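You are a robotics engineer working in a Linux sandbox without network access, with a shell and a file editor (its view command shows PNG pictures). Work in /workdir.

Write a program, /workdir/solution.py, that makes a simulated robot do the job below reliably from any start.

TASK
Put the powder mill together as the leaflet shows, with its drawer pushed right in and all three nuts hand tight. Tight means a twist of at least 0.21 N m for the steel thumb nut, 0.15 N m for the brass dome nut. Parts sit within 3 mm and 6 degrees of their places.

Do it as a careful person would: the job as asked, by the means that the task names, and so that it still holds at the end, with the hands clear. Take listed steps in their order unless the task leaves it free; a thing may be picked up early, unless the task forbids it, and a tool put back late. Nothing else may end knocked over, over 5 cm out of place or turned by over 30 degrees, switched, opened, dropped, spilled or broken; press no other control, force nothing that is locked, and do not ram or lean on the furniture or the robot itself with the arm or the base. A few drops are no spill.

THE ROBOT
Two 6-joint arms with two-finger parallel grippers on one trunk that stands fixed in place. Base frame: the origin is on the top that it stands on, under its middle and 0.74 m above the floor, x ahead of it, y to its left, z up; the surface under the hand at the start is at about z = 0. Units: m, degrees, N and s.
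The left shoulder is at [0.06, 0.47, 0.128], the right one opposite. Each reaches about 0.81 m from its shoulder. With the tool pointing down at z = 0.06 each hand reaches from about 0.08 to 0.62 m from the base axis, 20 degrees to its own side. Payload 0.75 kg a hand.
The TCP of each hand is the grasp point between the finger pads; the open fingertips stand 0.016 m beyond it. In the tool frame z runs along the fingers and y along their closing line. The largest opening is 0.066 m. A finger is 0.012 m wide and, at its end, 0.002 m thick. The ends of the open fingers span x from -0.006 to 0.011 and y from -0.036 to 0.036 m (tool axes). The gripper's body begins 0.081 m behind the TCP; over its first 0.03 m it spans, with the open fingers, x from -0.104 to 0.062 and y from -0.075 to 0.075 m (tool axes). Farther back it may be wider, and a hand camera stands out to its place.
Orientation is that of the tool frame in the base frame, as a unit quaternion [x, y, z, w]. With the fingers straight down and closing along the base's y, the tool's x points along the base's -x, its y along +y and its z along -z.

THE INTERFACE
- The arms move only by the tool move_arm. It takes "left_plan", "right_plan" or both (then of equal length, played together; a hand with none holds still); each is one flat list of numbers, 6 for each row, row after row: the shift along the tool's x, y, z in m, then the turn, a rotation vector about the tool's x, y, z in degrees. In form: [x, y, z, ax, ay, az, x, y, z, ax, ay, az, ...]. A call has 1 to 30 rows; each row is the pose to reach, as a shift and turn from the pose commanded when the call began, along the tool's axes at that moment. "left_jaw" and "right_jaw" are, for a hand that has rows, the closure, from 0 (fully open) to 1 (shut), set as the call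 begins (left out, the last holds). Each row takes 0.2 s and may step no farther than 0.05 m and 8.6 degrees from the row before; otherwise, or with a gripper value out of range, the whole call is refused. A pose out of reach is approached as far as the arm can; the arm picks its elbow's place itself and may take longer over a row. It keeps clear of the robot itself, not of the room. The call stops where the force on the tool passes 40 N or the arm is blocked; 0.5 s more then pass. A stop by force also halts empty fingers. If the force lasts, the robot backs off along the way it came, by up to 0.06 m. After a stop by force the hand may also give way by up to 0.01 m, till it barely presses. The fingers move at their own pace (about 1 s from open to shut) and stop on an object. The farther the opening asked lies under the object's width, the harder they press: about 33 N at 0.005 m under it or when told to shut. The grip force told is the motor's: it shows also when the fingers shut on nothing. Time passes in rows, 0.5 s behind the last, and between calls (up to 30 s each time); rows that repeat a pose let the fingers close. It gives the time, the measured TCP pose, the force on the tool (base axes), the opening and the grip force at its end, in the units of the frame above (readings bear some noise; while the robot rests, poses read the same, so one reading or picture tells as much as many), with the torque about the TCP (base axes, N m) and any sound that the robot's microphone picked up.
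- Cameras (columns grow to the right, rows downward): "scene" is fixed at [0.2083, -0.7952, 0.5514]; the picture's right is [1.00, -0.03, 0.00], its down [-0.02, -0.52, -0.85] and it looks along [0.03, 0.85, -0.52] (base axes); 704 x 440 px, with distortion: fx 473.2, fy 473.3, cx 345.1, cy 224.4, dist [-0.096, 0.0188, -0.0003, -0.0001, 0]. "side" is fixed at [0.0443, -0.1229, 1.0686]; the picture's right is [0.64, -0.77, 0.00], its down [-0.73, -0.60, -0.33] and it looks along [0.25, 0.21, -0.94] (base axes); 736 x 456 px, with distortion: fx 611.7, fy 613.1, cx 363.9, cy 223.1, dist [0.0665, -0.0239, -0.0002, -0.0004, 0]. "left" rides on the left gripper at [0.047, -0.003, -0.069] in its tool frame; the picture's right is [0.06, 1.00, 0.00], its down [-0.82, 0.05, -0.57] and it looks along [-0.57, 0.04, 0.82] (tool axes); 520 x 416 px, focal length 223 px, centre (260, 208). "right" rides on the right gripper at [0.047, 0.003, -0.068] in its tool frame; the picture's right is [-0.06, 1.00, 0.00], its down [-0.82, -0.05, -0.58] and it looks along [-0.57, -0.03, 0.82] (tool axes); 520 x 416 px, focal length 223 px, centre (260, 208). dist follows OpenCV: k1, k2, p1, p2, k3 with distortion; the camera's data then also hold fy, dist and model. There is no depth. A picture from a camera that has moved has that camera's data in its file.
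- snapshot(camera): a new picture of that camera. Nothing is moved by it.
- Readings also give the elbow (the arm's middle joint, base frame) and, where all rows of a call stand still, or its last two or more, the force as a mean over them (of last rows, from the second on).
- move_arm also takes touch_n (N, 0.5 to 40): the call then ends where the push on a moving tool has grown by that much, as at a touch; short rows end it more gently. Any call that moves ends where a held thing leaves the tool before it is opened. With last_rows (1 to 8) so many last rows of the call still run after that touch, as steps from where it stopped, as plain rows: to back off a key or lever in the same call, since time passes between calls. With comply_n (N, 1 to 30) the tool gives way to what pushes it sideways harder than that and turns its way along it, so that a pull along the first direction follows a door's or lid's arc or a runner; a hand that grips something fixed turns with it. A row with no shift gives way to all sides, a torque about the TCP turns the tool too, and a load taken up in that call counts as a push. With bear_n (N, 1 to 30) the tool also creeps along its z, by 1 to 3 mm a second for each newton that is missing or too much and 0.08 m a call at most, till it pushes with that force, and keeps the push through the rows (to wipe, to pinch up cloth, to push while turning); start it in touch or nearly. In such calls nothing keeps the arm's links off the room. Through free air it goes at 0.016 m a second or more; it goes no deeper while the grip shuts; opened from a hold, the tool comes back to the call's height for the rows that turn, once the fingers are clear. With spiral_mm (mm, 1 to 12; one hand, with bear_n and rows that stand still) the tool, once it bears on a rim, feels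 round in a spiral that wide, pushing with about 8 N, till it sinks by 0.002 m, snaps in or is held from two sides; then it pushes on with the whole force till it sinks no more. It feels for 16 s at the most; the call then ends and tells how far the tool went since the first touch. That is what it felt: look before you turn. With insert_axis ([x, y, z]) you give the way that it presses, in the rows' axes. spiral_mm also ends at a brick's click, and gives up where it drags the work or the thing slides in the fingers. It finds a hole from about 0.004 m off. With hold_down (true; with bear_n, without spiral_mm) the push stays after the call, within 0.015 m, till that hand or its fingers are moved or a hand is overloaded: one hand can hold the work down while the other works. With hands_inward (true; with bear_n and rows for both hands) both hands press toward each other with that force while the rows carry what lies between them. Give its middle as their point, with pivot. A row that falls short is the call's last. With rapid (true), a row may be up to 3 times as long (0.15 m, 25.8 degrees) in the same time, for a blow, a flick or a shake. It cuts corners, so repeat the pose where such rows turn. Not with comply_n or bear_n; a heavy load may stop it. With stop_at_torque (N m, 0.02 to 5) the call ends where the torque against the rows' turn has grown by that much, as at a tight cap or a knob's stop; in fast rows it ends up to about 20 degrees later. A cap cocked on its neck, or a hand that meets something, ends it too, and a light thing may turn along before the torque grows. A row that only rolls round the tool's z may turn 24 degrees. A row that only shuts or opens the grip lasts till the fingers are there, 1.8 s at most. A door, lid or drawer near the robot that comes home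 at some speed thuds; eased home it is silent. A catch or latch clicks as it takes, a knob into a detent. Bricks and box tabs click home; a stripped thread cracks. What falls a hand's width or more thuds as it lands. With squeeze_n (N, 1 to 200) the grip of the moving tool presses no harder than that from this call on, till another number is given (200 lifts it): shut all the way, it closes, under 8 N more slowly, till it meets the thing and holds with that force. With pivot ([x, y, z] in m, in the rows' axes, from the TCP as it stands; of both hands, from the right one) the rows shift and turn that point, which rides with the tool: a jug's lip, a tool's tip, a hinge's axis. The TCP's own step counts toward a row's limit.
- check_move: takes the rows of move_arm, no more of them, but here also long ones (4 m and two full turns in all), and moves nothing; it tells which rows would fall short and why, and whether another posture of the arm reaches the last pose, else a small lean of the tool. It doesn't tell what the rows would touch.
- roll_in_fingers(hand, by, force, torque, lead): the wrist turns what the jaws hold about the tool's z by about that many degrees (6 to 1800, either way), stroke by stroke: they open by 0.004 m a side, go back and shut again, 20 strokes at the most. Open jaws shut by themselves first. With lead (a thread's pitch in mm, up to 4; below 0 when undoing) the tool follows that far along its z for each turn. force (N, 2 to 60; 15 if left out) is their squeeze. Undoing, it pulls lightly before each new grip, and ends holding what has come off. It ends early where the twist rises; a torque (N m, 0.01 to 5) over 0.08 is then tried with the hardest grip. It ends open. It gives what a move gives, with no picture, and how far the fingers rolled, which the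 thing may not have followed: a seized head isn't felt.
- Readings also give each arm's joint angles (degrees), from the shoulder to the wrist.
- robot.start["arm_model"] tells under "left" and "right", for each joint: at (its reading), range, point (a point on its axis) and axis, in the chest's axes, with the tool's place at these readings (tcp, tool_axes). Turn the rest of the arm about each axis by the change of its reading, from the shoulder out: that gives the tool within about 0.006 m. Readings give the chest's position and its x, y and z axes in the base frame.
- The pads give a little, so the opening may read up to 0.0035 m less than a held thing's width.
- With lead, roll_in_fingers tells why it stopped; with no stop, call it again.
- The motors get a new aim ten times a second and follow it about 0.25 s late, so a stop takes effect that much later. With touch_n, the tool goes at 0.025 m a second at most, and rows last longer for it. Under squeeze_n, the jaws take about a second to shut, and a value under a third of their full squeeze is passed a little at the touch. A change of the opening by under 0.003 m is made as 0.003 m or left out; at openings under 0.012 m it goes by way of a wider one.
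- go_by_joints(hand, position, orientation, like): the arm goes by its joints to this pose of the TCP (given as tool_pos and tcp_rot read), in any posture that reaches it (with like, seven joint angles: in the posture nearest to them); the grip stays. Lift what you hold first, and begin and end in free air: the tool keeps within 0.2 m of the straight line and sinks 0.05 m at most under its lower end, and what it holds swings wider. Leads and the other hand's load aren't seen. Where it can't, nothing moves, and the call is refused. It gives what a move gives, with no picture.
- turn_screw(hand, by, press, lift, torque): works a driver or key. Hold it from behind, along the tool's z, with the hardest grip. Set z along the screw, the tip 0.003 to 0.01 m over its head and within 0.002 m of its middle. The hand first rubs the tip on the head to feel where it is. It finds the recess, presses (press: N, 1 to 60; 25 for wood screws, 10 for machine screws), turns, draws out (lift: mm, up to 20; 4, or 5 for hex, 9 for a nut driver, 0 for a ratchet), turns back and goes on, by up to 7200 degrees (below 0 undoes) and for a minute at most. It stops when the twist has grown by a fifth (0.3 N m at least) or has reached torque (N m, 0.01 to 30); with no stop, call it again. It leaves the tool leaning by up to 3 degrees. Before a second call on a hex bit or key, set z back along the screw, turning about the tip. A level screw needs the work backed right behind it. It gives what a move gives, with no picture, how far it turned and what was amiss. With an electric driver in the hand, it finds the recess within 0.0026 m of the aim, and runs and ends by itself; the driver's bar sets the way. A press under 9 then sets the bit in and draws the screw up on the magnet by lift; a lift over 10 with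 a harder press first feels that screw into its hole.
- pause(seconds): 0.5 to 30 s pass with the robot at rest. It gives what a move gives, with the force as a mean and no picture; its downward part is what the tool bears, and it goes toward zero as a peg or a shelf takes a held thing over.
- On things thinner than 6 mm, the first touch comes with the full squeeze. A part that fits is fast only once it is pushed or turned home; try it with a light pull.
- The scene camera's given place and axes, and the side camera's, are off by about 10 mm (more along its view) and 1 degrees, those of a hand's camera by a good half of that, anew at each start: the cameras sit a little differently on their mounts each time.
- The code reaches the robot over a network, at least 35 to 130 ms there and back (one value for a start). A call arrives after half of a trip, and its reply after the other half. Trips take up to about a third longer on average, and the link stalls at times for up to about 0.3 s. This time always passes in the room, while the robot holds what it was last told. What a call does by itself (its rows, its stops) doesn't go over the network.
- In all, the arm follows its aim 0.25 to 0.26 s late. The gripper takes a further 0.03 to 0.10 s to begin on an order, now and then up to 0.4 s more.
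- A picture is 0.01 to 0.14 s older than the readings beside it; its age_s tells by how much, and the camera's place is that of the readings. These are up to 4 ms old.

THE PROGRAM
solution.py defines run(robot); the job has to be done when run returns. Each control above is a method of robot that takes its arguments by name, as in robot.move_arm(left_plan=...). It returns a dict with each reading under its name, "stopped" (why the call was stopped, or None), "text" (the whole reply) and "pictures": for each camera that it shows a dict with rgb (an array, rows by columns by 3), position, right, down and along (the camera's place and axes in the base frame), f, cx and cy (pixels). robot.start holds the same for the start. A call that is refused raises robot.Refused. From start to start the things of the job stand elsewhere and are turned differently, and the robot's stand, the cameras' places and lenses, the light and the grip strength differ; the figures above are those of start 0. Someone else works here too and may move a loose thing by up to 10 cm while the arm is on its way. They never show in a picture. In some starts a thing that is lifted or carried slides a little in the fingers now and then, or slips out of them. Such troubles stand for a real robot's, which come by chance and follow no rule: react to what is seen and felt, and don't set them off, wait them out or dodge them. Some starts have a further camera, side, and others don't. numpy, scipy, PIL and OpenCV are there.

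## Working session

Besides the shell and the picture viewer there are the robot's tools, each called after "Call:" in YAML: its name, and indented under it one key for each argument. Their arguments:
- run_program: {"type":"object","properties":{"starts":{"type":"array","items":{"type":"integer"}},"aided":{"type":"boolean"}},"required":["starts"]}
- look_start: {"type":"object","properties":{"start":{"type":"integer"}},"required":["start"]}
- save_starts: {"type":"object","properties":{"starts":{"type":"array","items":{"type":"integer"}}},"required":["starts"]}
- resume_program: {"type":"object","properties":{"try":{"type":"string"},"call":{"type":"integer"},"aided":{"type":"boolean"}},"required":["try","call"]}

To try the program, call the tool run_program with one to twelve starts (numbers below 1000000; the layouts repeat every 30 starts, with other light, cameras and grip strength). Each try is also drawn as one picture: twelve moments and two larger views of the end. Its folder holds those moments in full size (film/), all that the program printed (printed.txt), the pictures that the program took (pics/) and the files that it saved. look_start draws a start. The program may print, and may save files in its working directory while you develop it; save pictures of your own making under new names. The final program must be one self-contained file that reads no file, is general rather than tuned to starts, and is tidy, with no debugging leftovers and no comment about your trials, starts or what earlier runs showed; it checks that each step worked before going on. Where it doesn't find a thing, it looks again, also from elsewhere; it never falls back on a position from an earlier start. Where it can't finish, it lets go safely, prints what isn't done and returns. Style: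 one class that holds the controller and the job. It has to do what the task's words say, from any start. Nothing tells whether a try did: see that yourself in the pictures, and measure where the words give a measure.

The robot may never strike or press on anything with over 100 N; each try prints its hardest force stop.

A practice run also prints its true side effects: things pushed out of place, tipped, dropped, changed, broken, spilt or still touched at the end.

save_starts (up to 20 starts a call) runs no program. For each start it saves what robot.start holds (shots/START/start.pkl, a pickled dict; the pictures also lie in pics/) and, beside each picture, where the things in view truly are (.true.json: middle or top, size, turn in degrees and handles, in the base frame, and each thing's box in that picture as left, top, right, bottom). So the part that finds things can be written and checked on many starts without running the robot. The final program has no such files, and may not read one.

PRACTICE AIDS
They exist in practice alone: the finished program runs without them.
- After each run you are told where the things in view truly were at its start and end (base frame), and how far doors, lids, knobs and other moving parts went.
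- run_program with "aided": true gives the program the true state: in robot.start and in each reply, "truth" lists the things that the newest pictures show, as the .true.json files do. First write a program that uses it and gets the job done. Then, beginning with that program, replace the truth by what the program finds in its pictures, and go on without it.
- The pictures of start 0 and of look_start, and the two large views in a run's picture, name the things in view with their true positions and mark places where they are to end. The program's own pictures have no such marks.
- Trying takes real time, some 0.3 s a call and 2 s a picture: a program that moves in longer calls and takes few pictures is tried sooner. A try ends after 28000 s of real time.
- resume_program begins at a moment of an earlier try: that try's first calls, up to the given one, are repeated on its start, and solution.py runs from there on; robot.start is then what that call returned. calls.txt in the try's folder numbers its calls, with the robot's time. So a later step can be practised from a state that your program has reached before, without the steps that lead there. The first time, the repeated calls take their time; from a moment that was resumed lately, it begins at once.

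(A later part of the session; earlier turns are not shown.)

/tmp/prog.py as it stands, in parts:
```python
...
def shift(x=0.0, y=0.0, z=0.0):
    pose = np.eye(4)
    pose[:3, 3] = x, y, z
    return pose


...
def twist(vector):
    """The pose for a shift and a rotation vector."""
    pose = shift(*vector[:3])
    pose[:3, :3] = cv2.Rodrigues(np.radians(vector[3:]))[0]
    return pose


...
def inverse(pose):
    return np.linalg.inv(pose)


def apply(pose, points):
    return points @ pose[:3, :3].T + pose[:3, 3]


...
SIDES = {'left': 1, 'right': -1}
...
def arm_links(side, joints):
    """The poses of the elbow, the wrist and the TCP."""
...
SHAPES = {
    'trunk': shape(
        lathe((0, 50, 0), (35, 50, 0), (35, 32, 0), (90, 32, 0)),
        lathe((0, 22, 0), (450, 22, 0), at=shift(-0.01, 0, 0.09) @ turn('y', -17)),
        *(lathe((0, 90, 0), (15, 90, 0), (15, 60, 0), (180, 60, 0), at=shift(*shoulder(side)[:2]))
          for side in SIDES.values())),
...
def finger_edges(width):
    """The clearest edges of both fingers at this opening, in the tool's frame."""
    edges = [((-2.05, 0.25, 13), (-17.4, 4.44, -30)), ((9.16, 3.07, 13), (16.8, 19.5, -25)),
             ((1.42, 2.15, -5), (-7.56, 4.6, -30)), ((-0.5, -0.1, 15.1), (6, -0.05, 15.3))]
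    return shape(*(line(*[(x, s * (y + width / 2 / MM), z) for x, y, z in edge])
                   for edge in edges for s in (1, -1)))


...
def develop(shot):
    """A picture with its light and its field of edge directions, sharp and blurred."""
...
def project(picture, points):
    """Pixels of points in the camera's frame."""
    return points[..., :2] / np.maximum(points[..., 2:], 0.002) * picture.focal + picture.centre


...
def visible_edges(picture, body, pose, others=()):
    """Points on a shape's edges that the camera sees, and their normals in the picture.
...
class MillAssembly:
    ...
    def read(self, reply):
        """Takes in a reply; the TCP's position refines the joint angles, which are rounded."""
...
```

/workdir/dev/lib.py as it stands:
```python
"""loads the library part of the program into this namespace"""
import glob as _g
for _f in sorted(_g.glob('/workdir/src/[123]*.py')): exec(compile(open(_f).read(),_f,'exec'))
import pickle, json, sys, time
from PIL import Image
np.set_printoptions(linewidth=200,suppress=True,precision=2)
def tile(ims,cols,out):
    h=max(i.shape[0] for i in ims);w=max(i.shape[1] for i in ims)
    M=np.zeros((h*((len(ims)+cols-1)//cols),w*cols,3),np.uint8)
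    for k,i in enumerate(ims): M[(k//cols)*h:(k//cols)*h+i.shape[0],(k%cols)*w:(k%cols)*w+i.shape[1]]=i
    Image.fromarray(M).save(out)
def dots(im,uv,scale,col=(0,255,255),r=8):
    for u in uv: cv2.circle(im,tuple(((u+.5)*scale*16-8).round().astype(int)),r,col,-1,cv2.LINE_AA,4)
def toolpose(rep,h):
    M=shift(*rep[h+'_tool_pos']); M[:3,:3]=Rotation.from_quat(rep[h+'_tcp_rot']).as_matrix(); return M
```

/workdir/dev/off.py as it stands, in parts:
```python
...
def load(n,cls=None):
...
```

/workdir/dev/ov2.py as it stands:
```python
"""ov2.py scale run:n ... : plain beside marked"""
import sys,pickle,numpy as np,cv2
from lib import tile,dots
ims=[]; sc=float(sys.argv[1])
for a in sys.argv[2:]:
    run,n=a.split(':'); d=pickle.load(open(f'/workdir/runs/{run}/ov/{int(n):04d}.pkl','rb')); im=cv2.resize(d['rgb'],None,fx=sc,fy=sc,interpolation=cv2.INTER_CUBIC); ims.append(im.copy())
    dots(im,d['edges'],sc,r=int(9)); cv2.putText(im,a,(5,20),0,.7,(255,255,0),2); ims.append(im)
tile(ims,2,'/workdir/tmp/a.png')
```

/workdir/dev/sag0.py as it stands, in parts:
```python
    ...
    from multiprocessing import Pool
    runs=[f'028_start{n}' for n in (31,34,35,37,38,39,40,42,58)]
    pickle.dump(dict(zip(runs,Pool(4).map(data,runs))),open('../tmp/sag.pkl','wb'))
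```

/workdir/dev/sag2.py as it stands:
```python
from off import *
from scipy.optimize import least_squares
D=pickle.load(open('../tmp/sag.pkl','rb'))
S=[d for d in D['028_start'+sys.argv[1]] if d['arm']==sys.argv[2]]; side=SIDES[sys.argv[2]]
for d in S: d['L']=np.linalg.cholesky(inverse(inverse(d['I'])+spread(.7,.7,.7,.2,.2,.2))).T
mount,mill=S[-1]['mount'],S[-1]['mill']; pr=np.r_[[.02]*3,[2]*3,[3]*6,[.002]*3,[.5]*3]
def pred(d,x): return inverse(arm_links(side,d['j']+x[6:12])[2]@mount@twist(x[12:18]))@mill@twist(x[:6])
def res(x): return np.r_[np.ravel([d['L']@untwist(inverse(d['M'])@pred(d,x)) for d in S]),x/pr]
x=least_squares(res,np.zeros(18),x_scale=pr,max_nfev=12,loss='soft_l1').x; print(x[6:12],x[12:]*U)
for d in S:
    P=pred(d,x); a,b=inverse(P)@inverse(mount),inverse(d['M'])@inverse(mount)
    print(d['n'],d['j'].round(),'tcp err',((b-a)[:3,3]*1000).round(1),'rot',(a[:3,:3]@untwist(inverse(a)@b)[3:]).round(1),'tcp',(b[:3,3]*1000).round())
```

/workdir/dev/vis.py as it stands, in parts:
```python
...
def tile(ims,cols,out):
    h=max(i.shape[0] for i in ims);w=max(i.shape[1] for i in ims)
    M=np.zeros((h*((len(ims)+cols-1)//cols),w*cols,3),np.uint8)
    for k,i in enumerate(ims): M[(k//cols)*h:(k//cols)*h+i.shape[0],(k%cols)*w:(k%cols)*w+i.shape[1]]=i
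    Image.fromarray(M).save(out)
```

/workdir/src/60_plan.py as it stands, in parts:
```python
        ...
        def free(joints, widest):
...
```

```bash
cd /workdir/runs; echo "### 44"; grep -B9 -m1 "!!" 031_start44/log.txt | cut -c1-190;  grep -B5 "!!.*spindle" 031_start44/log.txt | cut -c1-190; echo "### 49"; grep -B9 -m1 "!!" 031_start49/log.txt | cut -c1-190; echo "### 48"; grep -B12 -A6 -m1 "!!" 031_start48/log.txt | cut -c1-190
```

```text
### 44
     load true [-145.9 -176.8   23. ] y-151 t0 est [-144.6 -177.4   23.6] y29 t0.3 w 0.0217
    settle 3 err [-0.2 -0.5 -0.1] rot 0.6 elbow 143
  #48 fit bridge bar True a=[0.64 0.63 0.64] d=[ 0. -0. -0. -0. -0. -0.]
     load true [-145.9 -177.8   15. ] y-151 t1 est [-144.7 -179.    16.8] y29 t0.7 w 0.0217
  press left -0.2 F [-9.8, -14.6, 26.0] off [ 1.3  0.2 -0.2 -0.8  0.7  0.4]
  #55 fit bridge bar True a=[0.6 0.6 0.6] d=[ 0.1 -0.   0.8 -0.  -0.5 -0.1]
     load true [-144.9 -176.8    0. ] y-151 t1 est [-143.6 -177.5    0.6] y29 t0.8 w 0.0218
  let go bridge bar w 0.0218
  #56 move_arm {'stopped': 'stopped in row 1 (right hand): the force on the tool passed its limit at 47 N (the readings are from after the stop); the commanded pose is now the measured one'}
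!! #56 start the drawer: the right arm fell short: stopped in row 1 (right hand): the force on the tool passed its limit at 47 N (the readings are from after the stop); the commanded pose is
 take spindle left pinch [  0.   0. 119.] cost 2.0+1.2+1.2
  #214 fit spindle True a=[0.5  0.48] d=[ 7.7 -0.3 -0.  -0.   0.  -0. ]
    settle 3 err [ 0.7 -0.7 -0.1] rot 1.5 elbow 77
  #218 fit spindle True a=[0.36 0.49] d=[ 4.9 -0.4  0.1  0.   0.   0. ]
    settle 3 err [-0.4  0.6 -1.4] rot 1.2 elbow 78
!! #222 put in the spindle: the fingers missed the spindle
### 49
    settle 5 err [ 0.  -0.7  1.6] rot 1.3 elbow 48
  #238 fit ring burr True a=[0.79] d=[-0.1  0.   0.   0.   0.2 -0. ]
     load true [-3.1  2.3 76. ] y14 t1 est [-1.4  1.2 77. ] y-59 t1.1 w 0.0439
  press left 7.7 F [-3.9, 6.8, 11.7] off [-0.2  0.   7.7 -0.7  0.3  0. ]
  #243 fit ring burr True a=[0.77] d=[ 0. -0.  0. -0. -0.  0.]
     load true [-3.2  3.3 69. ] y13 t1 est [-1.2  2.5 69.7] y-60 t0.7 w 0.0439
  #245 fit ring burr True a=[0.77] d=[ 0. -0.  0.  0. -0.  0.]
     load true [-3.2  3.3 69. ] y13 t1 est [-1.4  2.8 70. ] y-60 t1.1 w 0.0439
  #246 move_arm {'stopped': 'stopped in row 1 (left hand): the force on the tool passed its limit at 40 N (the readings are from after the stop); the commanded pose is now the measured one'}
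!! #246 put in the ring burr: the left arm fell short: stopped in row 1 (left hand): the force on the tool passed its limit at 40 N (the readings are from after the stop); the commanded pose
### 48
    twist 0.03 wound 159 w 0.0268 tcp [ -0.8  50.5 166.5]
    settle 1 err [0.3 0.3 0.9] rot 0.3 elbow 41
   regrip w 0.0262 true [  2.1  51.6 146. ] y82 t0 est [ -0.   52.  145.9] y-0 t0.0
    twist -0.02 wound 160 w 0.0262 tcp [ -0.5  51.4 166.8]
    settle 4 err [-0.1 -0.2  1.5] rot 0.2 elbow 41
   regrip w 0.027 true [  2.1  51.6 145. ] y123 t0 est [  0.   52.  144.8] y-0 t0.0
    twist 0.05 wound 159 w 0.0268 tcp [ -1.1  50.7 166.2]
    settle 4 err [ 0.2 -0.3 -4.9] rot 0.9 elbow 42
   regrip w 0.0268 true [  2.1  51.6 144. ] y161 t0 est [  0.   52.  143.8] y-0 t0.0
    twist 0.06 wound 159 w 0.0268 tcp [ -0.6  51.6 159.1]
    settle 2 err [-0.2 -0.7 -0.9] rot 0.9 elbow 40
  #447 move_arm {'stopped': 'stopped in row 13 (right hand): the torque grew by the amount asked; the commanded pose is now the measured one'}
!! #448 tighten the thumb nut 1: the fingers catch beside the thumb nut 1
tighten the thumb nut 1: the fingers catch beside the thumb nut 1
  #454 fit mill True a=[0.6] d=[-0.6 -3.5 -0.7 -0.3  0.2 -0.3]
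  #456 fit mill True a=[0.62] d=[ 3.2 -1.  -0.1 -0.1 -0.3 -0.2]
  #466 fit mill True a=[0.65] d=[-2.  -1.9  0.9 -0.2  0.1 -0.3]
  #468 fit mill True a=[0.6] d=[ 2.9  1.2 -0.8  0.1 -0.2  0.2]
  #472 fit mill True a=[0.75] d=[-2.  -0.2 -0.6  0.   0.2 -0.1]
```

```bash
cd /workdir/runs; grep -H '^!!' 031_start*/log.txt | grep -v calls | grep -v -E "start43|crank is not" | cut -c10-130;  grep -B12 -A3 -m1 "!!.*crank" 031_start48/log.txt | cut -c1-190; echo; grep -h -A7 "take hopper" 0{28,31}_start*/log.txt | grep taken | awk '{printf "%s ",$3}'; cd ../dev; python ov2.py 1.5 031_start43:97 031_start44:218
```

```text
44/log.txt:!! #56 start the drawer: the right arm fell short: stopped in row 1 (right hand): the force on the tool passed
44/log.txt:!! #222 put in the spindle: the fingers missed the spindle
45/log.txt:!! #194 put in the hopper: the fingers missed the hopper
45/log.txt:!! #241 put in the hopper: the hopper slipped out of the fingers
47/log.txt:!! #229 put in the hopper: the fingers missed the hopper
48/log.txt:!! #448 tighten the thumb nut 1: the fingers catch beside the thumb nut 1
48/log.txt:!! #625 put in the crank: the crank slipped out of the fingers
49/log.txt:!! #246 put in the ring burr: the left arm fell short: stopped in row 1 (left hand): the force on the tool pas
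49/log.txt:!! #396 put in the hopper: the fingers missed the hopper
52/log.txt:!! #214 put in the hopper: the hopper is not where it was
52/log.txt:!! #251 put in the hopper: the fingers missed the hopper
52/log.txt:!! #286 put in the hopper: the fingers missed the hopper
53/log.txt:!! #95 put in the ring burr: the ring burr is not where it was
53/log.txt:!! #225 put in the hopper: the fingers missed the hopper
54/log.txt:!! #31 start the drawer: the collar is not where it was
== checkpoint 13 call 609 t=772.2
===== put in the crank # 609
 take crank left pinch [2. 0. 7.] cost 1.5+0.8+2.4
  #612 fit crank True a=[0.71] d=[ 0.2  0.5 -0.   0.   0.   0.2]
    settle 5 err [-0.3  1.  -1.7] rot 1.0 elbow 100
  #618 fit crank True a=[0.67] d=[-0.5 -1.6  0.8 -0.  -0.  -0.1]
    settle 3 err [-0.6  0.6  1.5] rot 1.3 elbow 102
  taken w 0.0234 true [-180.6  222.1    1. ] y119 t0 est [-179.2  222.4    0. ] y119 t0.0
  #624 fit crank True a=[0.77] d=[ 0.4 -0.   1.2  0.5 -0.5  0. ]
     load true [-179.7  219.    31. ] y119 t0 est [-178.5  220.1   31.6] y119 t0.6 w 0.0234
  #625 move_arm {'stopped': 'stopped in row 5 (left hand): the held thing left the tool; the commanded pose is now the measured one'}
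  let go crank w 0.0
!! #625 put in the crank: the crank slipped out of the fingers
put in the crank: the crank slipped out of the fingers
  #639 fit mill True a=[0.87] d=[-2.2  0.  -1.7  0.1  0.2 -0.1]
  #643 fit mill True a=[0.64] d=[-2.   2.  -0.1  0.1  0.1  0.3]

0.0038 0.0041 0.0038 0.0046 0.0047 0.004 0.0032 0.0016 0.003 0.0033 0.0047 0.005 0.0031 0.004 0.0051 0.003 0.0051 0.0039 0.0045 0.005 0.0048 0.0022 0.0041 
```

View /workdir/tmp/a.png

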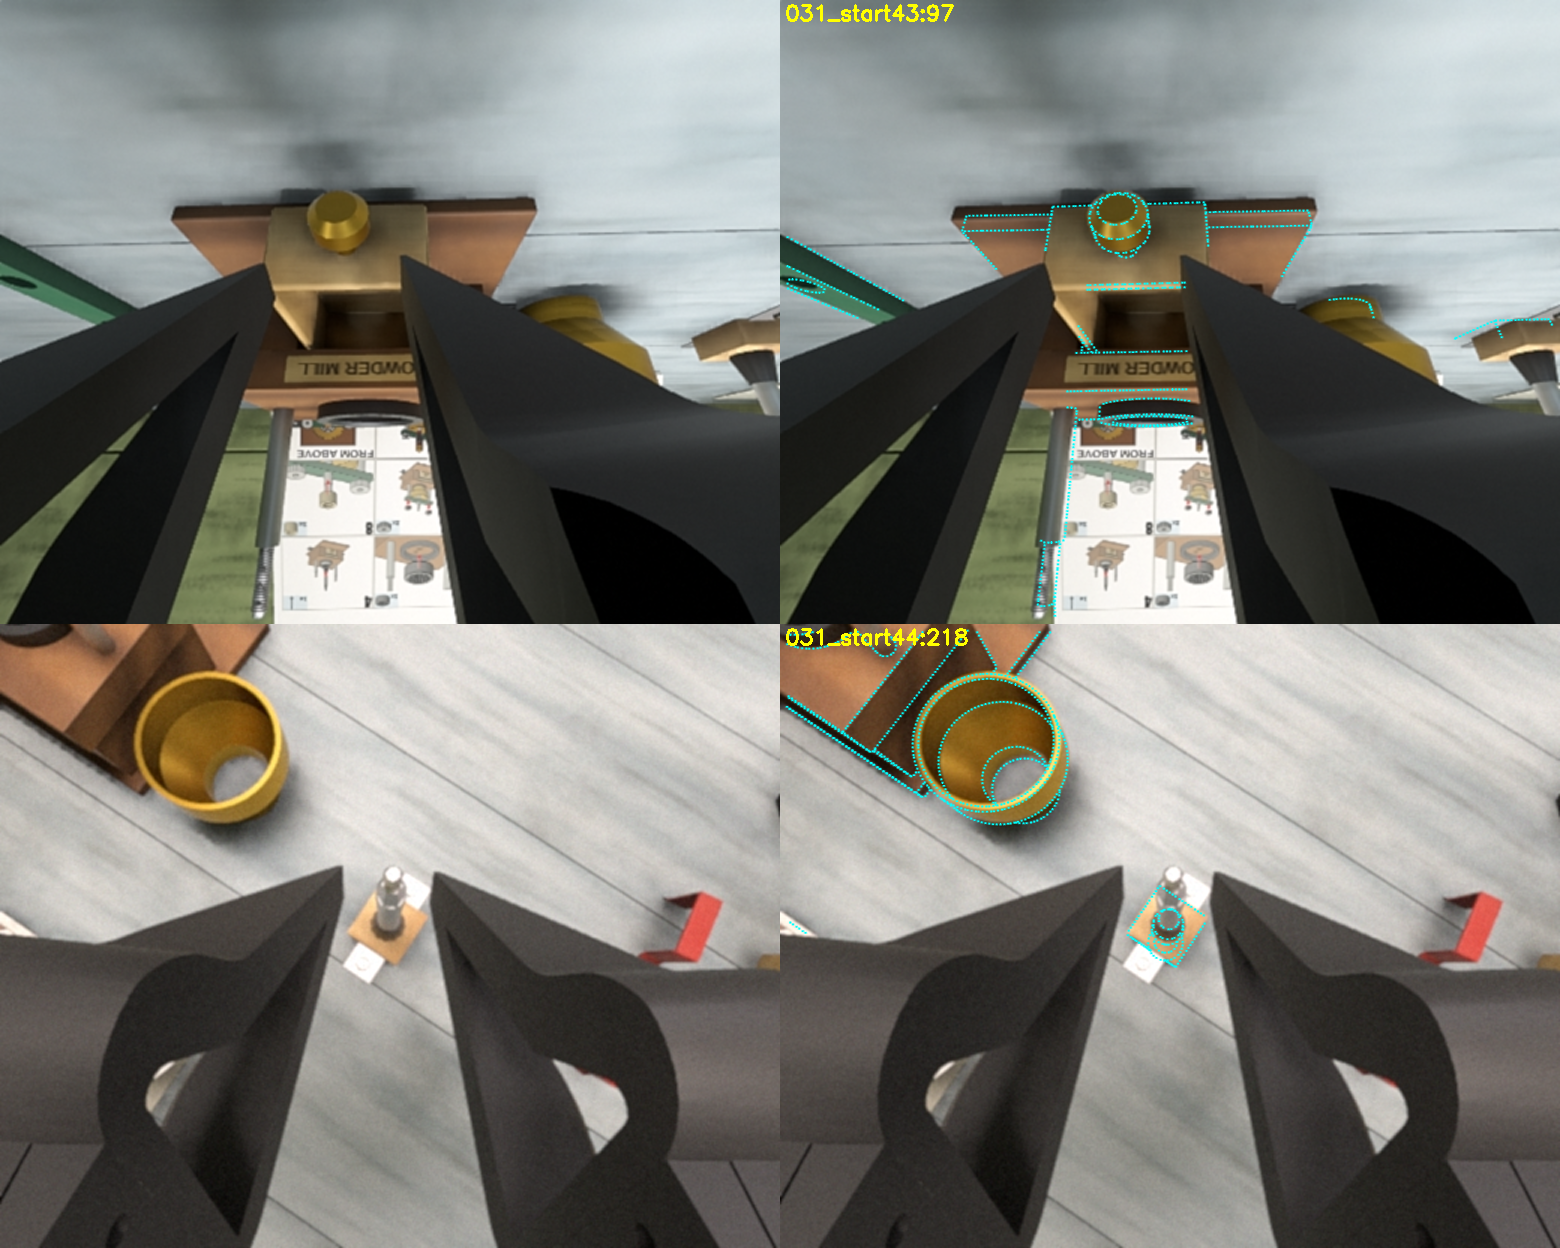

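```bash
cd /workdir/dev; cat > st0.py <<'E'
import re,glob,sys,numpy as np
for run in sys.argv[1:]:
    R=np.array([[int(m[0]),*map(float,m[1].split()),float(m[2]),int(m[3])] for f in glob.glob(f'../runs/{run}_*/log.txt') for m in re.findall(r'settle (\d) err \[(.*?)\] rot (\S+) elbow (\d+)',open(f).read())])
    xy=np.hypot(R[:,1],R[:,2]); print(run,len(R),'calls',R[:,0].mean().round(2),'xy',np.percentile(xy,[50,90,99]).round(1),'z',np.percentile(R[:,3],[1,10,50,90,99]),'rot',np.percentile(R[:,4],[50,90,99]))
E
python st0.py 028 031; awk '/===== push the drawer/{f=1} f{print}' ../runs/031_start43/log.txt | grep -E "#(95|97|133|135) fit mill" | cut -c1-170; cat > lg3.py <<'E'
from off import *
for r in pickle.load(open(f'../runs/{sys.argv[1]}/lags.pkl','rb')):
    if int(sys.argv[2])<=r['n']<=int(sys.argv[3]):
        s=SIDES[r['arm']]; f=lambda j:arm_links(s,j)[2][:3,3]*1000
        print(r['n'],r['j1'].round()[[1,2,4]],'want',r['goal']-r['j0'],'got',r['j1']-r['j0'],'lag',(r['aim']-r['j1'])[1:5],'xyz',(f(r['goal'])-f(r['j0'])).round(1),(f(r['j1'])-f(r['j0'])).round(1))
E
python lg3.py 031_start48 428 447; echo; python lg3.py 031_start49 233 246
```

```text
028 752 calls 2.67 xy [0.6 1.1 2.3] z [-5.098 -2.29  -0.5    1.     1.9  ] rot [0.5 1.2 1.8]
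031 936 calls 2.44 xy [0.6 1.1 2.3] z [-4.795 -1.6   -0.2    1.1    2.5  ] rot [0.5   1.2   2.265]
  #95 fit mill True a=[0.5] d=[-4.7 -2.1 -4.8 -0.1  0.5 -0.1]
  #97 fit mill True a=[0.56] d=[ 2.2 -3.5  0.4 -0.2 -0.2 -0.2]
  #133 fit mill True a=[0.54] d=[-4.1 -1.9 -3.7  0.   0.6 -0.2]
  #135 fit mill True a=[0.58] d=[ 0.2 -2.1  0.6  0.  -0.  -0.2]
429 [ 40.  41. 100.] want [-0.   -0.41  1.79  0.05 -1.22 -0.24] got [-0.01 -0.16  1.17 -0.11 -1.   -0.4 ] lag [-3.34  0.88  0.03 -0.5 ] xyz [-0.5 -0.6 -5.4] [ 0.6  0.  -4.5]
430 [ 40.  41. 100.] want [ 0.   -0.    0.    0.17  0.29  0.  ] got [ 0.02 -0.38  0.62  0.21  0.1   0.  ] lag [-2.96  0.27  0.07  0.5 ] xyz [-1.  -0.6  0. ] [-1.9 -1.5  0.3]
431 [ 40.  41. 100.] want [-0.    0.    0.   -0.06 -0.34  0.  ] got [ 0.01 -0.11  0.18  0.   -0.22  0.  ] lag [-2.85  0.09  0.07 -0.44] xyz [ 0.8  0.9 -0. ] [0.1 0.2 0.1]
432 [40. 41. 99.] want [-0.    0.    0.   -0.07 -0.27  0.  ] got [-0.03  0.02 -0.06 -0.01 -0.17  0.  ] lag [-2.87  0.15 -0.14 -0.46] xyz [ 0.7  0.7 -0. ] [0.6 0.5 0.1]
438 [ 41.  41. 100.] want [0.   0.38 0.   0.16 0.1  0.  ] got [-0.02  0.91 -0.13  0.19  0.36 -0.8 ] lag [-0.77  0.11  0.07  0.1 ] xyz [-0.6  0.2 -3.6] [-0.6 -0.  -7.8]
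439 [ 41.  41. 100.] want [ 0.   -0.46  0.    0.01 -0.12  0.  ] got [-0.07 -0.19 -0.07  0.21 -0.17  0.  ] lag [-3.42  0.18 -0.14 -0.34] xyz [0.  0.2 4.2] [0.3 0.6 2.1]
440 [ 40.  41. 100.] want [-0.   -0.23  0.   -0.    0.09  0.  ] got [-0.   -0.45  0.05 -0.1   0.38  0.  ] lag [-3.    0.12 -0.04  0.01] xyz [-0.2 -0.4  2.1] [-0.6 -1.7  3.9]
441 [41. 42. 99.] want [ 0.    0.19  0.    0.1  -0.34  0.  ] got [ 0.    0.54  0.31  0.   -0.51  0.  ] lag [-0.72 -0.19  0.19 -0.2 ] xyz [ 0.3  1.3 -1.8] [ 0.6  1.1 -6.6]
445 [ 41.  40. 101.] want [-0.08 -0.34 -0.32  0.    0.66 -0.08] got [-0.16  0.03 -1.92  0.01  1.72 -0.1 ] lag [-3.53  0.58 -0.09 -0.84] xyz [-0.1 -1.8  4.8] [ 0.8 -1.4  9.6]
446 [ 41.  40. 101.] want [0.   0.51 0.   0.18 0.3  0.  ] got [-0.13  0.33  0.52  0.49  0.1  -0.1 ] lag [-0.28  0.06 -0.2   0.16] xyz [-0.9 -0.3 -4.7] [-1.1 -1.1 -5.7]

233 [ 44.  47. 101.] want [-0.37 -1.8   2.62  0.5  -0.76  0.07] got [-0.62 -2.1   2.82  0.69 -0.78  0.4 ] lag [-2.93 -0.36  0.16 -0.06] xyz [-1.2  5.8  3.6] [-0.1  7.   5.3]
234 [ 44.  47. 100.] want [ 0.01  0.18  0.    0.34 -0.16  0.  ] got [-0.11 -0.    0.27  0.3  -0.33 -0.1 ] lag [ 0.14 -0.63  0.35  0.09] xyz [-0.9 -1.  -1.8] [ 0.  -0.2 -1.5]
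235 [ 44.  48. 100.] want [ 0.01 -0.    0.    0.29 -0.06  0.  ] got [-0.02  0.6   0.02  0.29  0.02 -0.1 ] lag [-0.47 -0.64  0.32 -0.11] xyz [-0.8 -0.7 -0. ] [-0.9  0.  -5.5]
236 [ 44.  48. 100.] want [ 0.   -0.59  0.    0.07 -0.08  0.  ] got [-0.05 -0.65  0.17  0.42 -0.3   0.2 ] lag [-3.09 -0.82 -0.03  0.16] xyz [ 0.1 -0.6  5.2] [-0.5 -1.1  4.7]
237 [ 44.  48. 100.] want [-0.01  0.    0.   -0.23  0.04  0.  ] got [ 0.03 -0.25  0.03 -0.23 -0.1  -0.1 ] lag [-2.84 -0.84 -0.41  0.26] xyz [0.7 0.5 0. ] [ 0.6 -0.1  2.1]
239 [ 44.  48. 100.] want [-0.    0.46  0.   -0.15  0.09  0.  ] got [ 0.05  0.38  0.02 -0.28  0.13  0.  ] lag [ 0.04 -0.86 -0.28  0.47] xyz [ 0.2  0.7 -4.1] [ 0.1  0.8 -3.3]
240 [ 44.  48. 100.] want [ 0.    0.52  0.    0.02 -0.17  0.  ] got [ 0.04  0.41  0.   -0.08 -0.01  0.1 ] lag [ 0.06 -0.86 -0.19 -0.16] xyz [ 0.1 -0.3 -4.7] [-0.1  0.2 -3.7]
241 [ 44.  48. 100.] want [ 0.    0.55  0.    0.02 -0.28  0.  ] got [-0.   -0.01  0.07 -0.   -0.13 -0.4 ] lag [ 0.51 -0.93 -0.19 -0.15] xyz [ 0.2 -0.6 -5.1] [ 0.1 -0.2 -0.3]
242 [ 44.  48. 100.] want [ 0.    0.96  0.    0.04 -0.34  0.  ] got [ 0.02  0.01 -0.01 -0.03 -0.01 -0.2 ] lag [ 0.9  -0.92 -0.16 -0.32] xyz [ 0.1 -0.5 -8.9] [-0.1 -0.1 -0.1]
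244 [ 45.  47. 101.] want [-0.   -0.04 -0.69  0.    0.73  0.01] got [-0.01  0.49 -0.87 -0.    0.84 -0.4 ] lag [ 0.41 -1.2  -0.16  0.4 ] xyz [-0.  0.  4.] [0.1 0.  0.2]
```

```bash
cd /workdir/dev; cat > pv0.py <<'E'
from off import *
def pic(run,n):
    d=pickle.load(open(f'../runs/{run}/ov/{n:04d}.pkl','rb')); p=develop(dict(rgb=d['rgb'],f=d['focal'],cx=260,cy=208)); p.free=np.unpackbits(d['free'])[:416*520].reshape(416,520); return d,p
def over(p,items,sc=1.5,box=None):
    x0,y0,x1,y1=box or (0,0,520,416); im=cv2.resize(p.rgb[y0:y1,x0:x1],None,fx=sc,fy=sc,interpolation=cv2.INTER_CUBIC)
    for k,(sh,M) in enumerate(items): dots(im,project(p,apply(M,visible_edges(p,sh,M,items[:k]+items[k+1:])[0]))-[x0,y0],sc,r=9)
    return im
if __name__=='__main__':
    d,p=pic('031_start43',95); M=d['poses']['mill'][1]; M0=M@inverse(twist(np.array([-4.7,-2.1,-4.8,-.1,.5,-.1])/U))
    b=(90,100,390,400); tile([over(p,[(SHAPES['mill'],m),(SHAPES['drawer'],m@shift(-.066,0,.0077))],2.6,b) for m in (M0,M)],2,'../tmp/a.png')
E
python pv0.py
```

```text
(no output)
```

View /workdir/tmp/a.png

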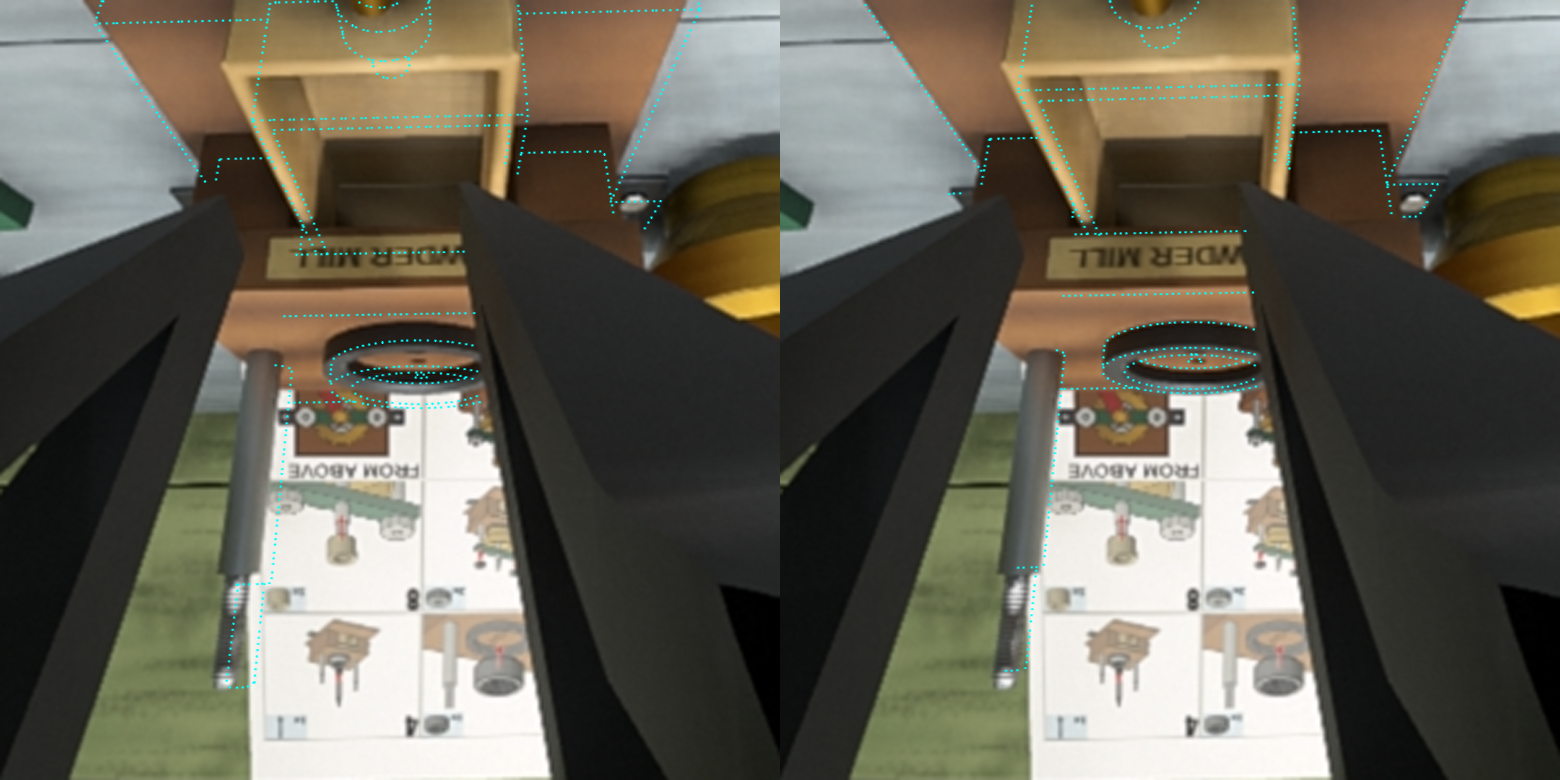

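```bash
cd /workdir/dev; sed -i "s/runs=\[f'028_start{n}' for n in (31,34,35,37,38,39,40,42,58)\]/runs=[f'031_start{n}' for n in range(43,55)]/; s#tmp/sag.pkl#tmp/sag31.pkl#" sag0.py; python sag0.py; sed -i "s#tmp/sag.pkl#tmp/sag31.pkl#; s/028_start/031_start/" sag2.py; python sag2.py 43 right | awk 'NR<14 || /^(9|13|16|17|20|24|28)[0-9] /' | head -50; python - <<'E'
from off import *
d=pickle.load(open('../runs/031_start43/ck_03.pkl','rb'))
for a in d['arms']: print(a.name,d['state'][a.slot[:6]]*U,d['state'][a.slot[6:12]],np.sqrt(np.diag(d['cov']))[a.slot[6:12]],d['state'][a.camera.slot]*U,np.sqrt(np.diag(d['cov']))[a.camera.slot]*U)
E
```

```text
[ 1.03  0.08  1.09 -1.67  0.65  1.51] [ 2.82  1.78  3.62  0.17 -0.08 -0.16]
95 [ 89.  23.  89. -30.  74. 107.] tcp err [ 0.4 -3.3  0.9] rot [-0.1 -0.1  0.4] tcp [-122.    2.   87.]
97 [ 90.  25.  92. -29.  70. 110.] tcp err [-3.  -0.2  0.6] rot [0.3 0.1 0.2] tcp [-138.    3.   59.]
108 [ 60.  11.  63.   2. 104. -31.] tcp err [ 0.9 -0.7 -2.4] rot [ 0.2  0.1 -0.2] tcp [-19. -58. 277.]
110 [ 39.   8.  67.   1. 103. -52.] tcp err [-1.2  2.1 -1. ] rot [0.1 0.2 0.3] tcp [  93. -142.  281.]
112 [ 33. -16.  94.  -4.  93.  32.] tcp err [-1.2  0.3  1.9] rot [-0.2 -0.2 -0.1] tcp [  66. -250.  285.]
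114 [ 53. -12.  91.   2. 100.  87.] tcp err [ 0.6 -1.2 -0.7] rot [ 0.3 -0.   0.4] tcp [ -24. -184.  279.]
116 [ 70. -16.  94.   2. 100.  69.] tcp err [-0.9 -2.7 -2.9] rot [0.7 0.  0. ] tcp [-112. -173.  277.]
118 [ -0. -27. 103.   1. 102. -81.] tcp err [-0.3  0.5  1.4] rot [-0.2 -0.5  0.1] tcp [  37. -404.  283.]
133 [ 90.  22.  91. -29.  73. 109.] tcp err [0.2 1.3 0.8] rot [-0.8 -0.3 -0.6] tcp [-133.    4.   86.]
135 [ 90.  23.  94. -30.  69. 110.] tcp err [-0.   0.8  0.6] rot [-0.2  0.3  0.3] tcp [-134.   -0.   59.]
143 [ 59.  15.  57.   2. 106. -36.] tcp err [ 1.2 -1.1 -2.2] rot [-0.   0.3  0. ] tcp [ -8. -43. 279.]
145 [ 39.  12.  62.   1. 105. -56.] tcp err [-0.8  0.5 -1.8] rot [0.1 0.2 0.2] tcp [ 106. -130.  279.]
167 [ 90.  21.  92. -30.  72. 107.] tcp err [-0.1  0.5  2.1] rot [-0.7 -0.2 -0.4] tcp [-133.    0.   86.]
170 [ 90.  23.  95. -30.  68. 109.] tcp err [0.2 1.3 2.3] rot [-0.3 -0.6  0.3] tcp [-129.   -3.   60.]
173 [ 89.  24.  98. -31.  64. 111.] tcp err [ 1.2 -1.4  2.6] rot [-0.2  0.6 -0.7] tcp [-125.   -6.   38.]
204 [ 89.  20.  95. -30.  70. 108.] tcp err [0.3 1.8 0.2] rot [-0.7 -0.3 -0.8] tcp [-122.   -3.   82.]
208 [ 89.  22.  96. -31.  66. 110.] tcp err [-1.5  2.  -0.7] rot [-0.8  0.3 -0.4] tcp [-123.   -0.   58.]
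241 [ 89.  20.  94. -30.  69. 106.] tcp err [-0.   0.1  2.1] rot [-0.5  0.3 -0.5] tcp [-121.   -0.   87.]
247 [ 88.  21.  97. -30.  65. 108.] tcp err [-1.9  1.3 -0.4] rot [-0.1 -0.1 -0.4] tcp [-120.   -2.   58.]
284 [ 88.  21.  98. -31.  64. 108.] tcp err [-0.9  2.4 -0.1] rot [-0.7  0.1 -0.4] tcp [-115.   -1.   60.]
left [ 0.24 -0.13  0.58  0.08 -0.08  0.01] [-0.17 -0.26  0.57  1.67  3.18 -1.43] [0.35 0.23 0.29 0.11 0.24 0.22] [ 1.77  3.1   0.07  0.04  0.26 -1.07] [0.24 0.21 0.21 0.09 0.12 0.1 ]
right [-0.04 -0.22 -3.85 -0.04  0.01  0.06] [ 1.5  -0.62  2.62 -1.54 -0.41  2.11] [0.37 0.26 0.44 0.16 0.37 0.25] [ 9.09 -2.1  -1.99 -0.72  1.21 -1.51] [0.28 0.22 0.26 0.1  0.14 0.11]
```

```bash
cd /workdir/dev; for s in $(seq 43 54); do grep "fit fingers" ../runs/031_start$s/log.txt | cut -c18-100 | tr '\n' ' '; echo; done; cat > pv1.py <<'E'
from pv0 import *
ims=[]
for n in (118,97,173):
    d,p=pic('031_start43',n); p.free[:]=1; ims.append(over(p,[(finger_edges(d['width']),inverse(d['cam'])@d['tool'])],2,(60,130,460,416)))
d,p=pic('031_start43',108); ims.append(over(p,[(SHAPES[k],M) for k,M in d['poses'].values()],2,(60,0,460,286)))
tile(ims,2,'../tmp/a.png')
E
python pv1.py
```

```text
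True a=[0.89] d=[ 2.3 -2.3  1.8 -0.4 -0.1  1. ] True a=[0.63] d=[ -1.5 -10.8   1.3   0.2   0.2   2. ] 
True a=[0.85] d=[ 1.3 -0.3  1.9  0.1 -0.3  0. ] True a=[0.8] d=[-3.7 -0.5  3.3 -0.2 -0.2  0.1] 
True a=[0.91] d=[ 2.3 -1.7  8.6 -0.2 -0.2 -0.7] True a=[0.74] d=[ 1.3 -0.2  1.7 -0.2 -0.2  0.1] 
True a=[0.84] d=[ 5.  -3.3 -5.5 -0.2  0.2  0.3] True a=[0.78] d=[-4.6 -3.1 12.6  0.   0.2  0.3] 
True a=[0.83] d=[ 7.2  0.4 -6.7  0.4  0.6 -0. ] True a=[0.82] d=[-7.2  1.8 10.1  0.  -0.2 -0.4] 
True a=[0.84] d=[-1.4 -0.1  3.3 -0.  -0.1  0.4] True a=[0.83] d=[ 3.7 -1.6  7.6 -0.1  0.2  0.1] 
True a=[0.83] d=[ 12.4   0.7 -11.4   0.9   0.4  -0.3] True a=[0.8] d=[ -1.6   0.6 -13.9   0.3  -0.5   0. ] 
True a=[0.86] d=[-2.7  4.7 -4.4 -0.4 -0.7  0.6] True a=[0.81] d=[-6.4  2.4 13.8  0.  -0.5 -0.1] 
True a=[0.78] d=[ 0.9  3.  -8.3 -0.3 -0.3  0.1] True a=[0.81] d=[ 9.7 -6.1 -8.8  0.1 -0.1  0.2] 
True a=[0.87] d=[ 2.9 -1.5 -6.  -0.3  0.1  0.2] True a=[0.86] d=[-0.2  1.5  0.1 -0.3 -0.1  0.5] 
True a=[0.86] d=[ 3.3  1.  -3.1  0.9 -0.1  0.1] True a=[0.84] d=[ 1.9 -2.2  6.3  0.3 -0.4 -0.4] 
True a=[0.86] d=[-8.4  1.2  0.8 -0.  -0.5 -0.2] True a=[0.75] d=[ 1.1 -3.1 10.3 -0.3 -0.2  0.6] 
```

View /workdir/tmp/a.png

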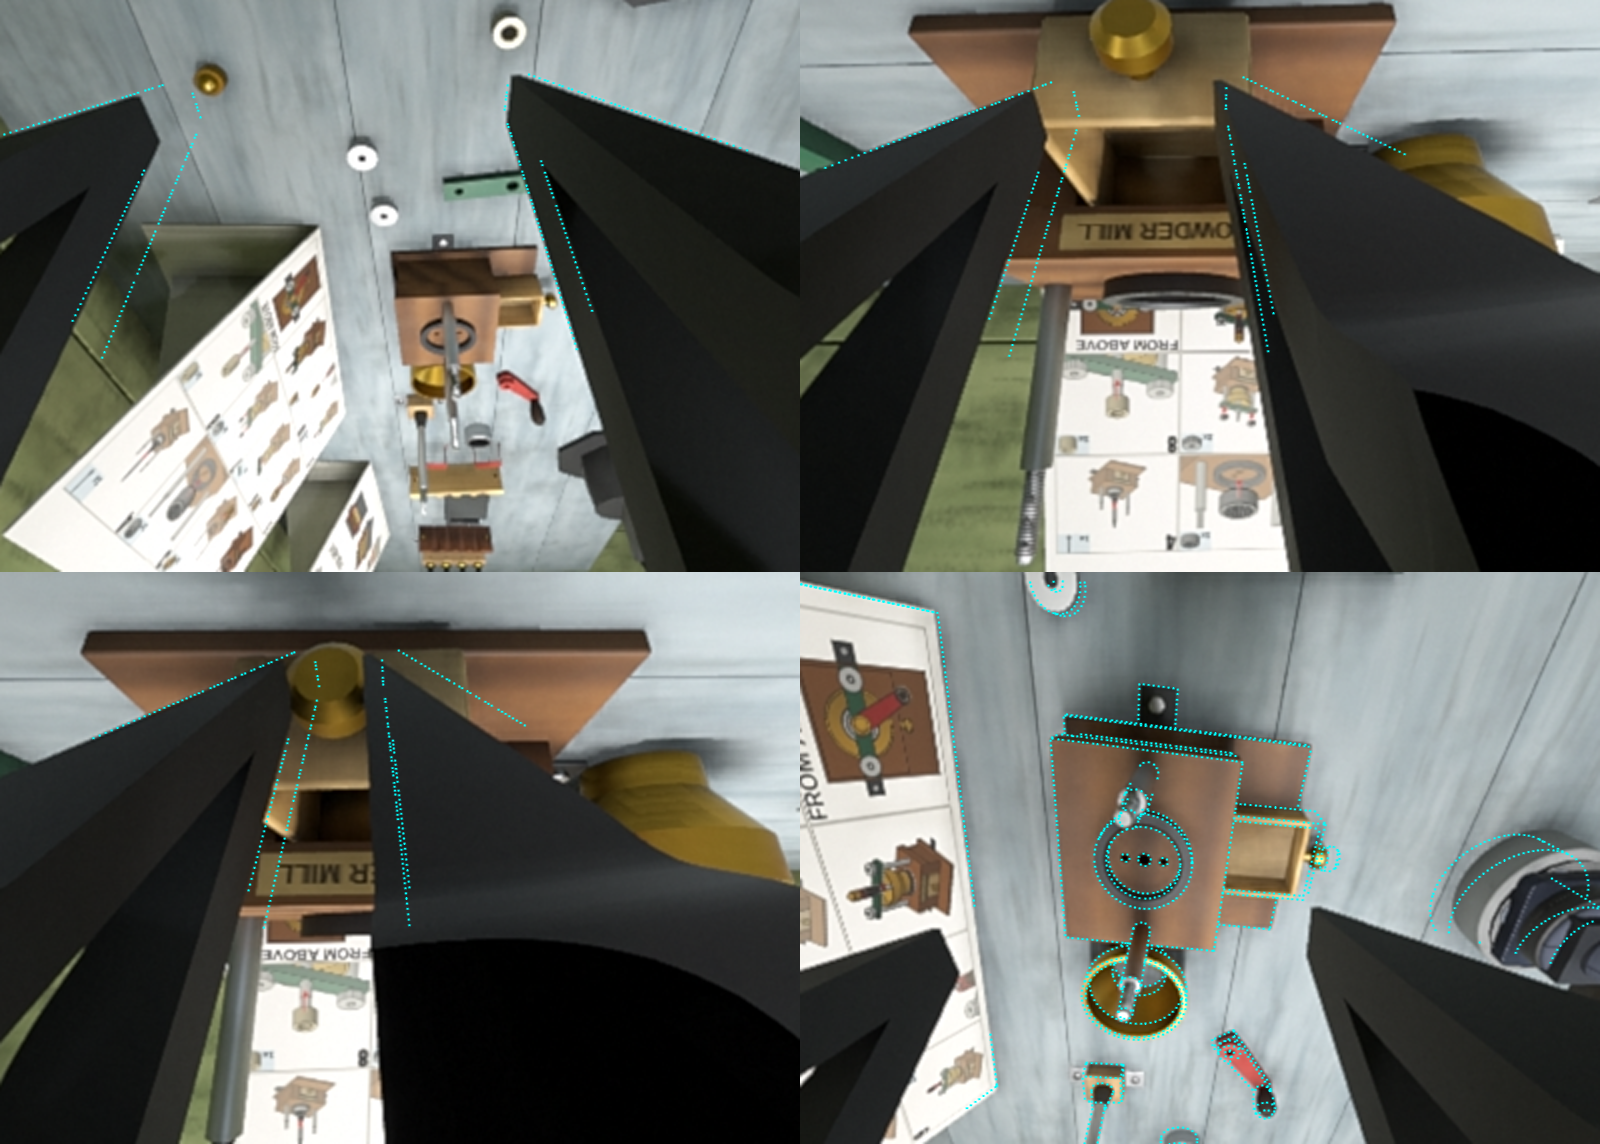

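```bash
cd /workdir; ls shots | tr '\n' ' '; df -h /workdir | tail -1; du -sh runs
```

```text
0 1 10 11 12 13 14 15 16 17 18 19 2 20 21 22 23 24 25 26 27 28 29 3 4 5 6 7 8 9 /dev/vda        252G  7.6G   74G  10% /
6.0G	runs
```

Call:
save_starts:
  starts: [43,200,201,202,203,204,205,206,207,208,209,210,211,212,213,214,215,216,217,218]

```text
shots/43: start.pkl, pics/000_scene.true.json, pics/000_right.true.json, pics/000_left.true.json, pics/000_side.true.json
shots/200: start.pkl, pics/000_scene.true.json, pics/000_right.true.json, pics/000_left.true.json, pics/000_side.true.json
shots/201: start.pkl, pics/000_scene.true.json, pics/000_right.true.json, pics/000_left.true.json, pics/000_side.true.json
shots/202: start.pkl, pics/000_scene.true.json, pics/000_right.true.json, pics/000_left.true.json, pics/000_side.true.json
shots/203: start.pkl, pics/000_scene.true.json, pics/000_right.true.json, pics/000_left.true.json, pics/000_side.true.json
shots/204: start.pkl, pics/000_scene.true.json, pics/000_right.true.json, pics/000_left.true.json, pics/000_side.true.json
shots/205: start.pkl, pics/000_scene.true.json, pics/000_right.true.json, pics/000_left.true.json, pics/000_side.true.json
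shots/206: start.pkl, pics/000_scene.true.json, pics/000_right.true.json, pics/000_left.true.json, pics/000_side.true.json
shots/207: start.pkl, pics/000_scene.true.json, pics/000_right.true.json, pics/000_left.true.json, pics/000_side.true.json
shots/208: start.pkl, pics/000_scene.true.json, pics/000_right.true.json, pics/000_left.true.json, pics/000_side.true.json
shots/209: start.pkl, pics/000_scene.true.json, pics/000_right.true.json, pics/000_left.true.json, pics/000_side.true.json
shots/210: start.pkl, pics/000_scene.true.json, pics/000_right.true.json, pics/000_left.true.json, pics/000_side.true.json
shots/211: start.pkl, pics/000_scene.true.json, pics/000_right.true.json, pics/000_left.true.json, pics/000_side.true.json
shots/212: start.pkl, pics/000_scene.true.json, pics/000_right.true.json, pics/000_left.true.json, pics/000_side.true.json
shots/213: start.pkl, pics/000_scene.true.json, pics/000_right.true.json, pics/000_left.true.json, pics/000_side.true.json
shots/214: start.pkl, pics/000_scene.true.json, pics/000_right.true.json, pics/000_left.true.json, pics/000_side.true.json
shots/215: start.pkl, pics/000_scene.true.json, pics/000_right.true.json, pics/000_left.true.json, pics/000_side.true.json
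shots/216: start.pkl, pics/000_scene.true.json, pics/000_right.true.json, pics/000_left.true.json, pics/000_side.true.json
shots/217: start.pkl, pics/000_scene.true.json, pics/000_right.true.json, pics/000_left.true.json, pics/000_side.true.json
shots/218: start.pkl, pics/000_scene.true.json, pics/000_right.true.json, pics/000_left.true.json, pics/000_side.true.json
```

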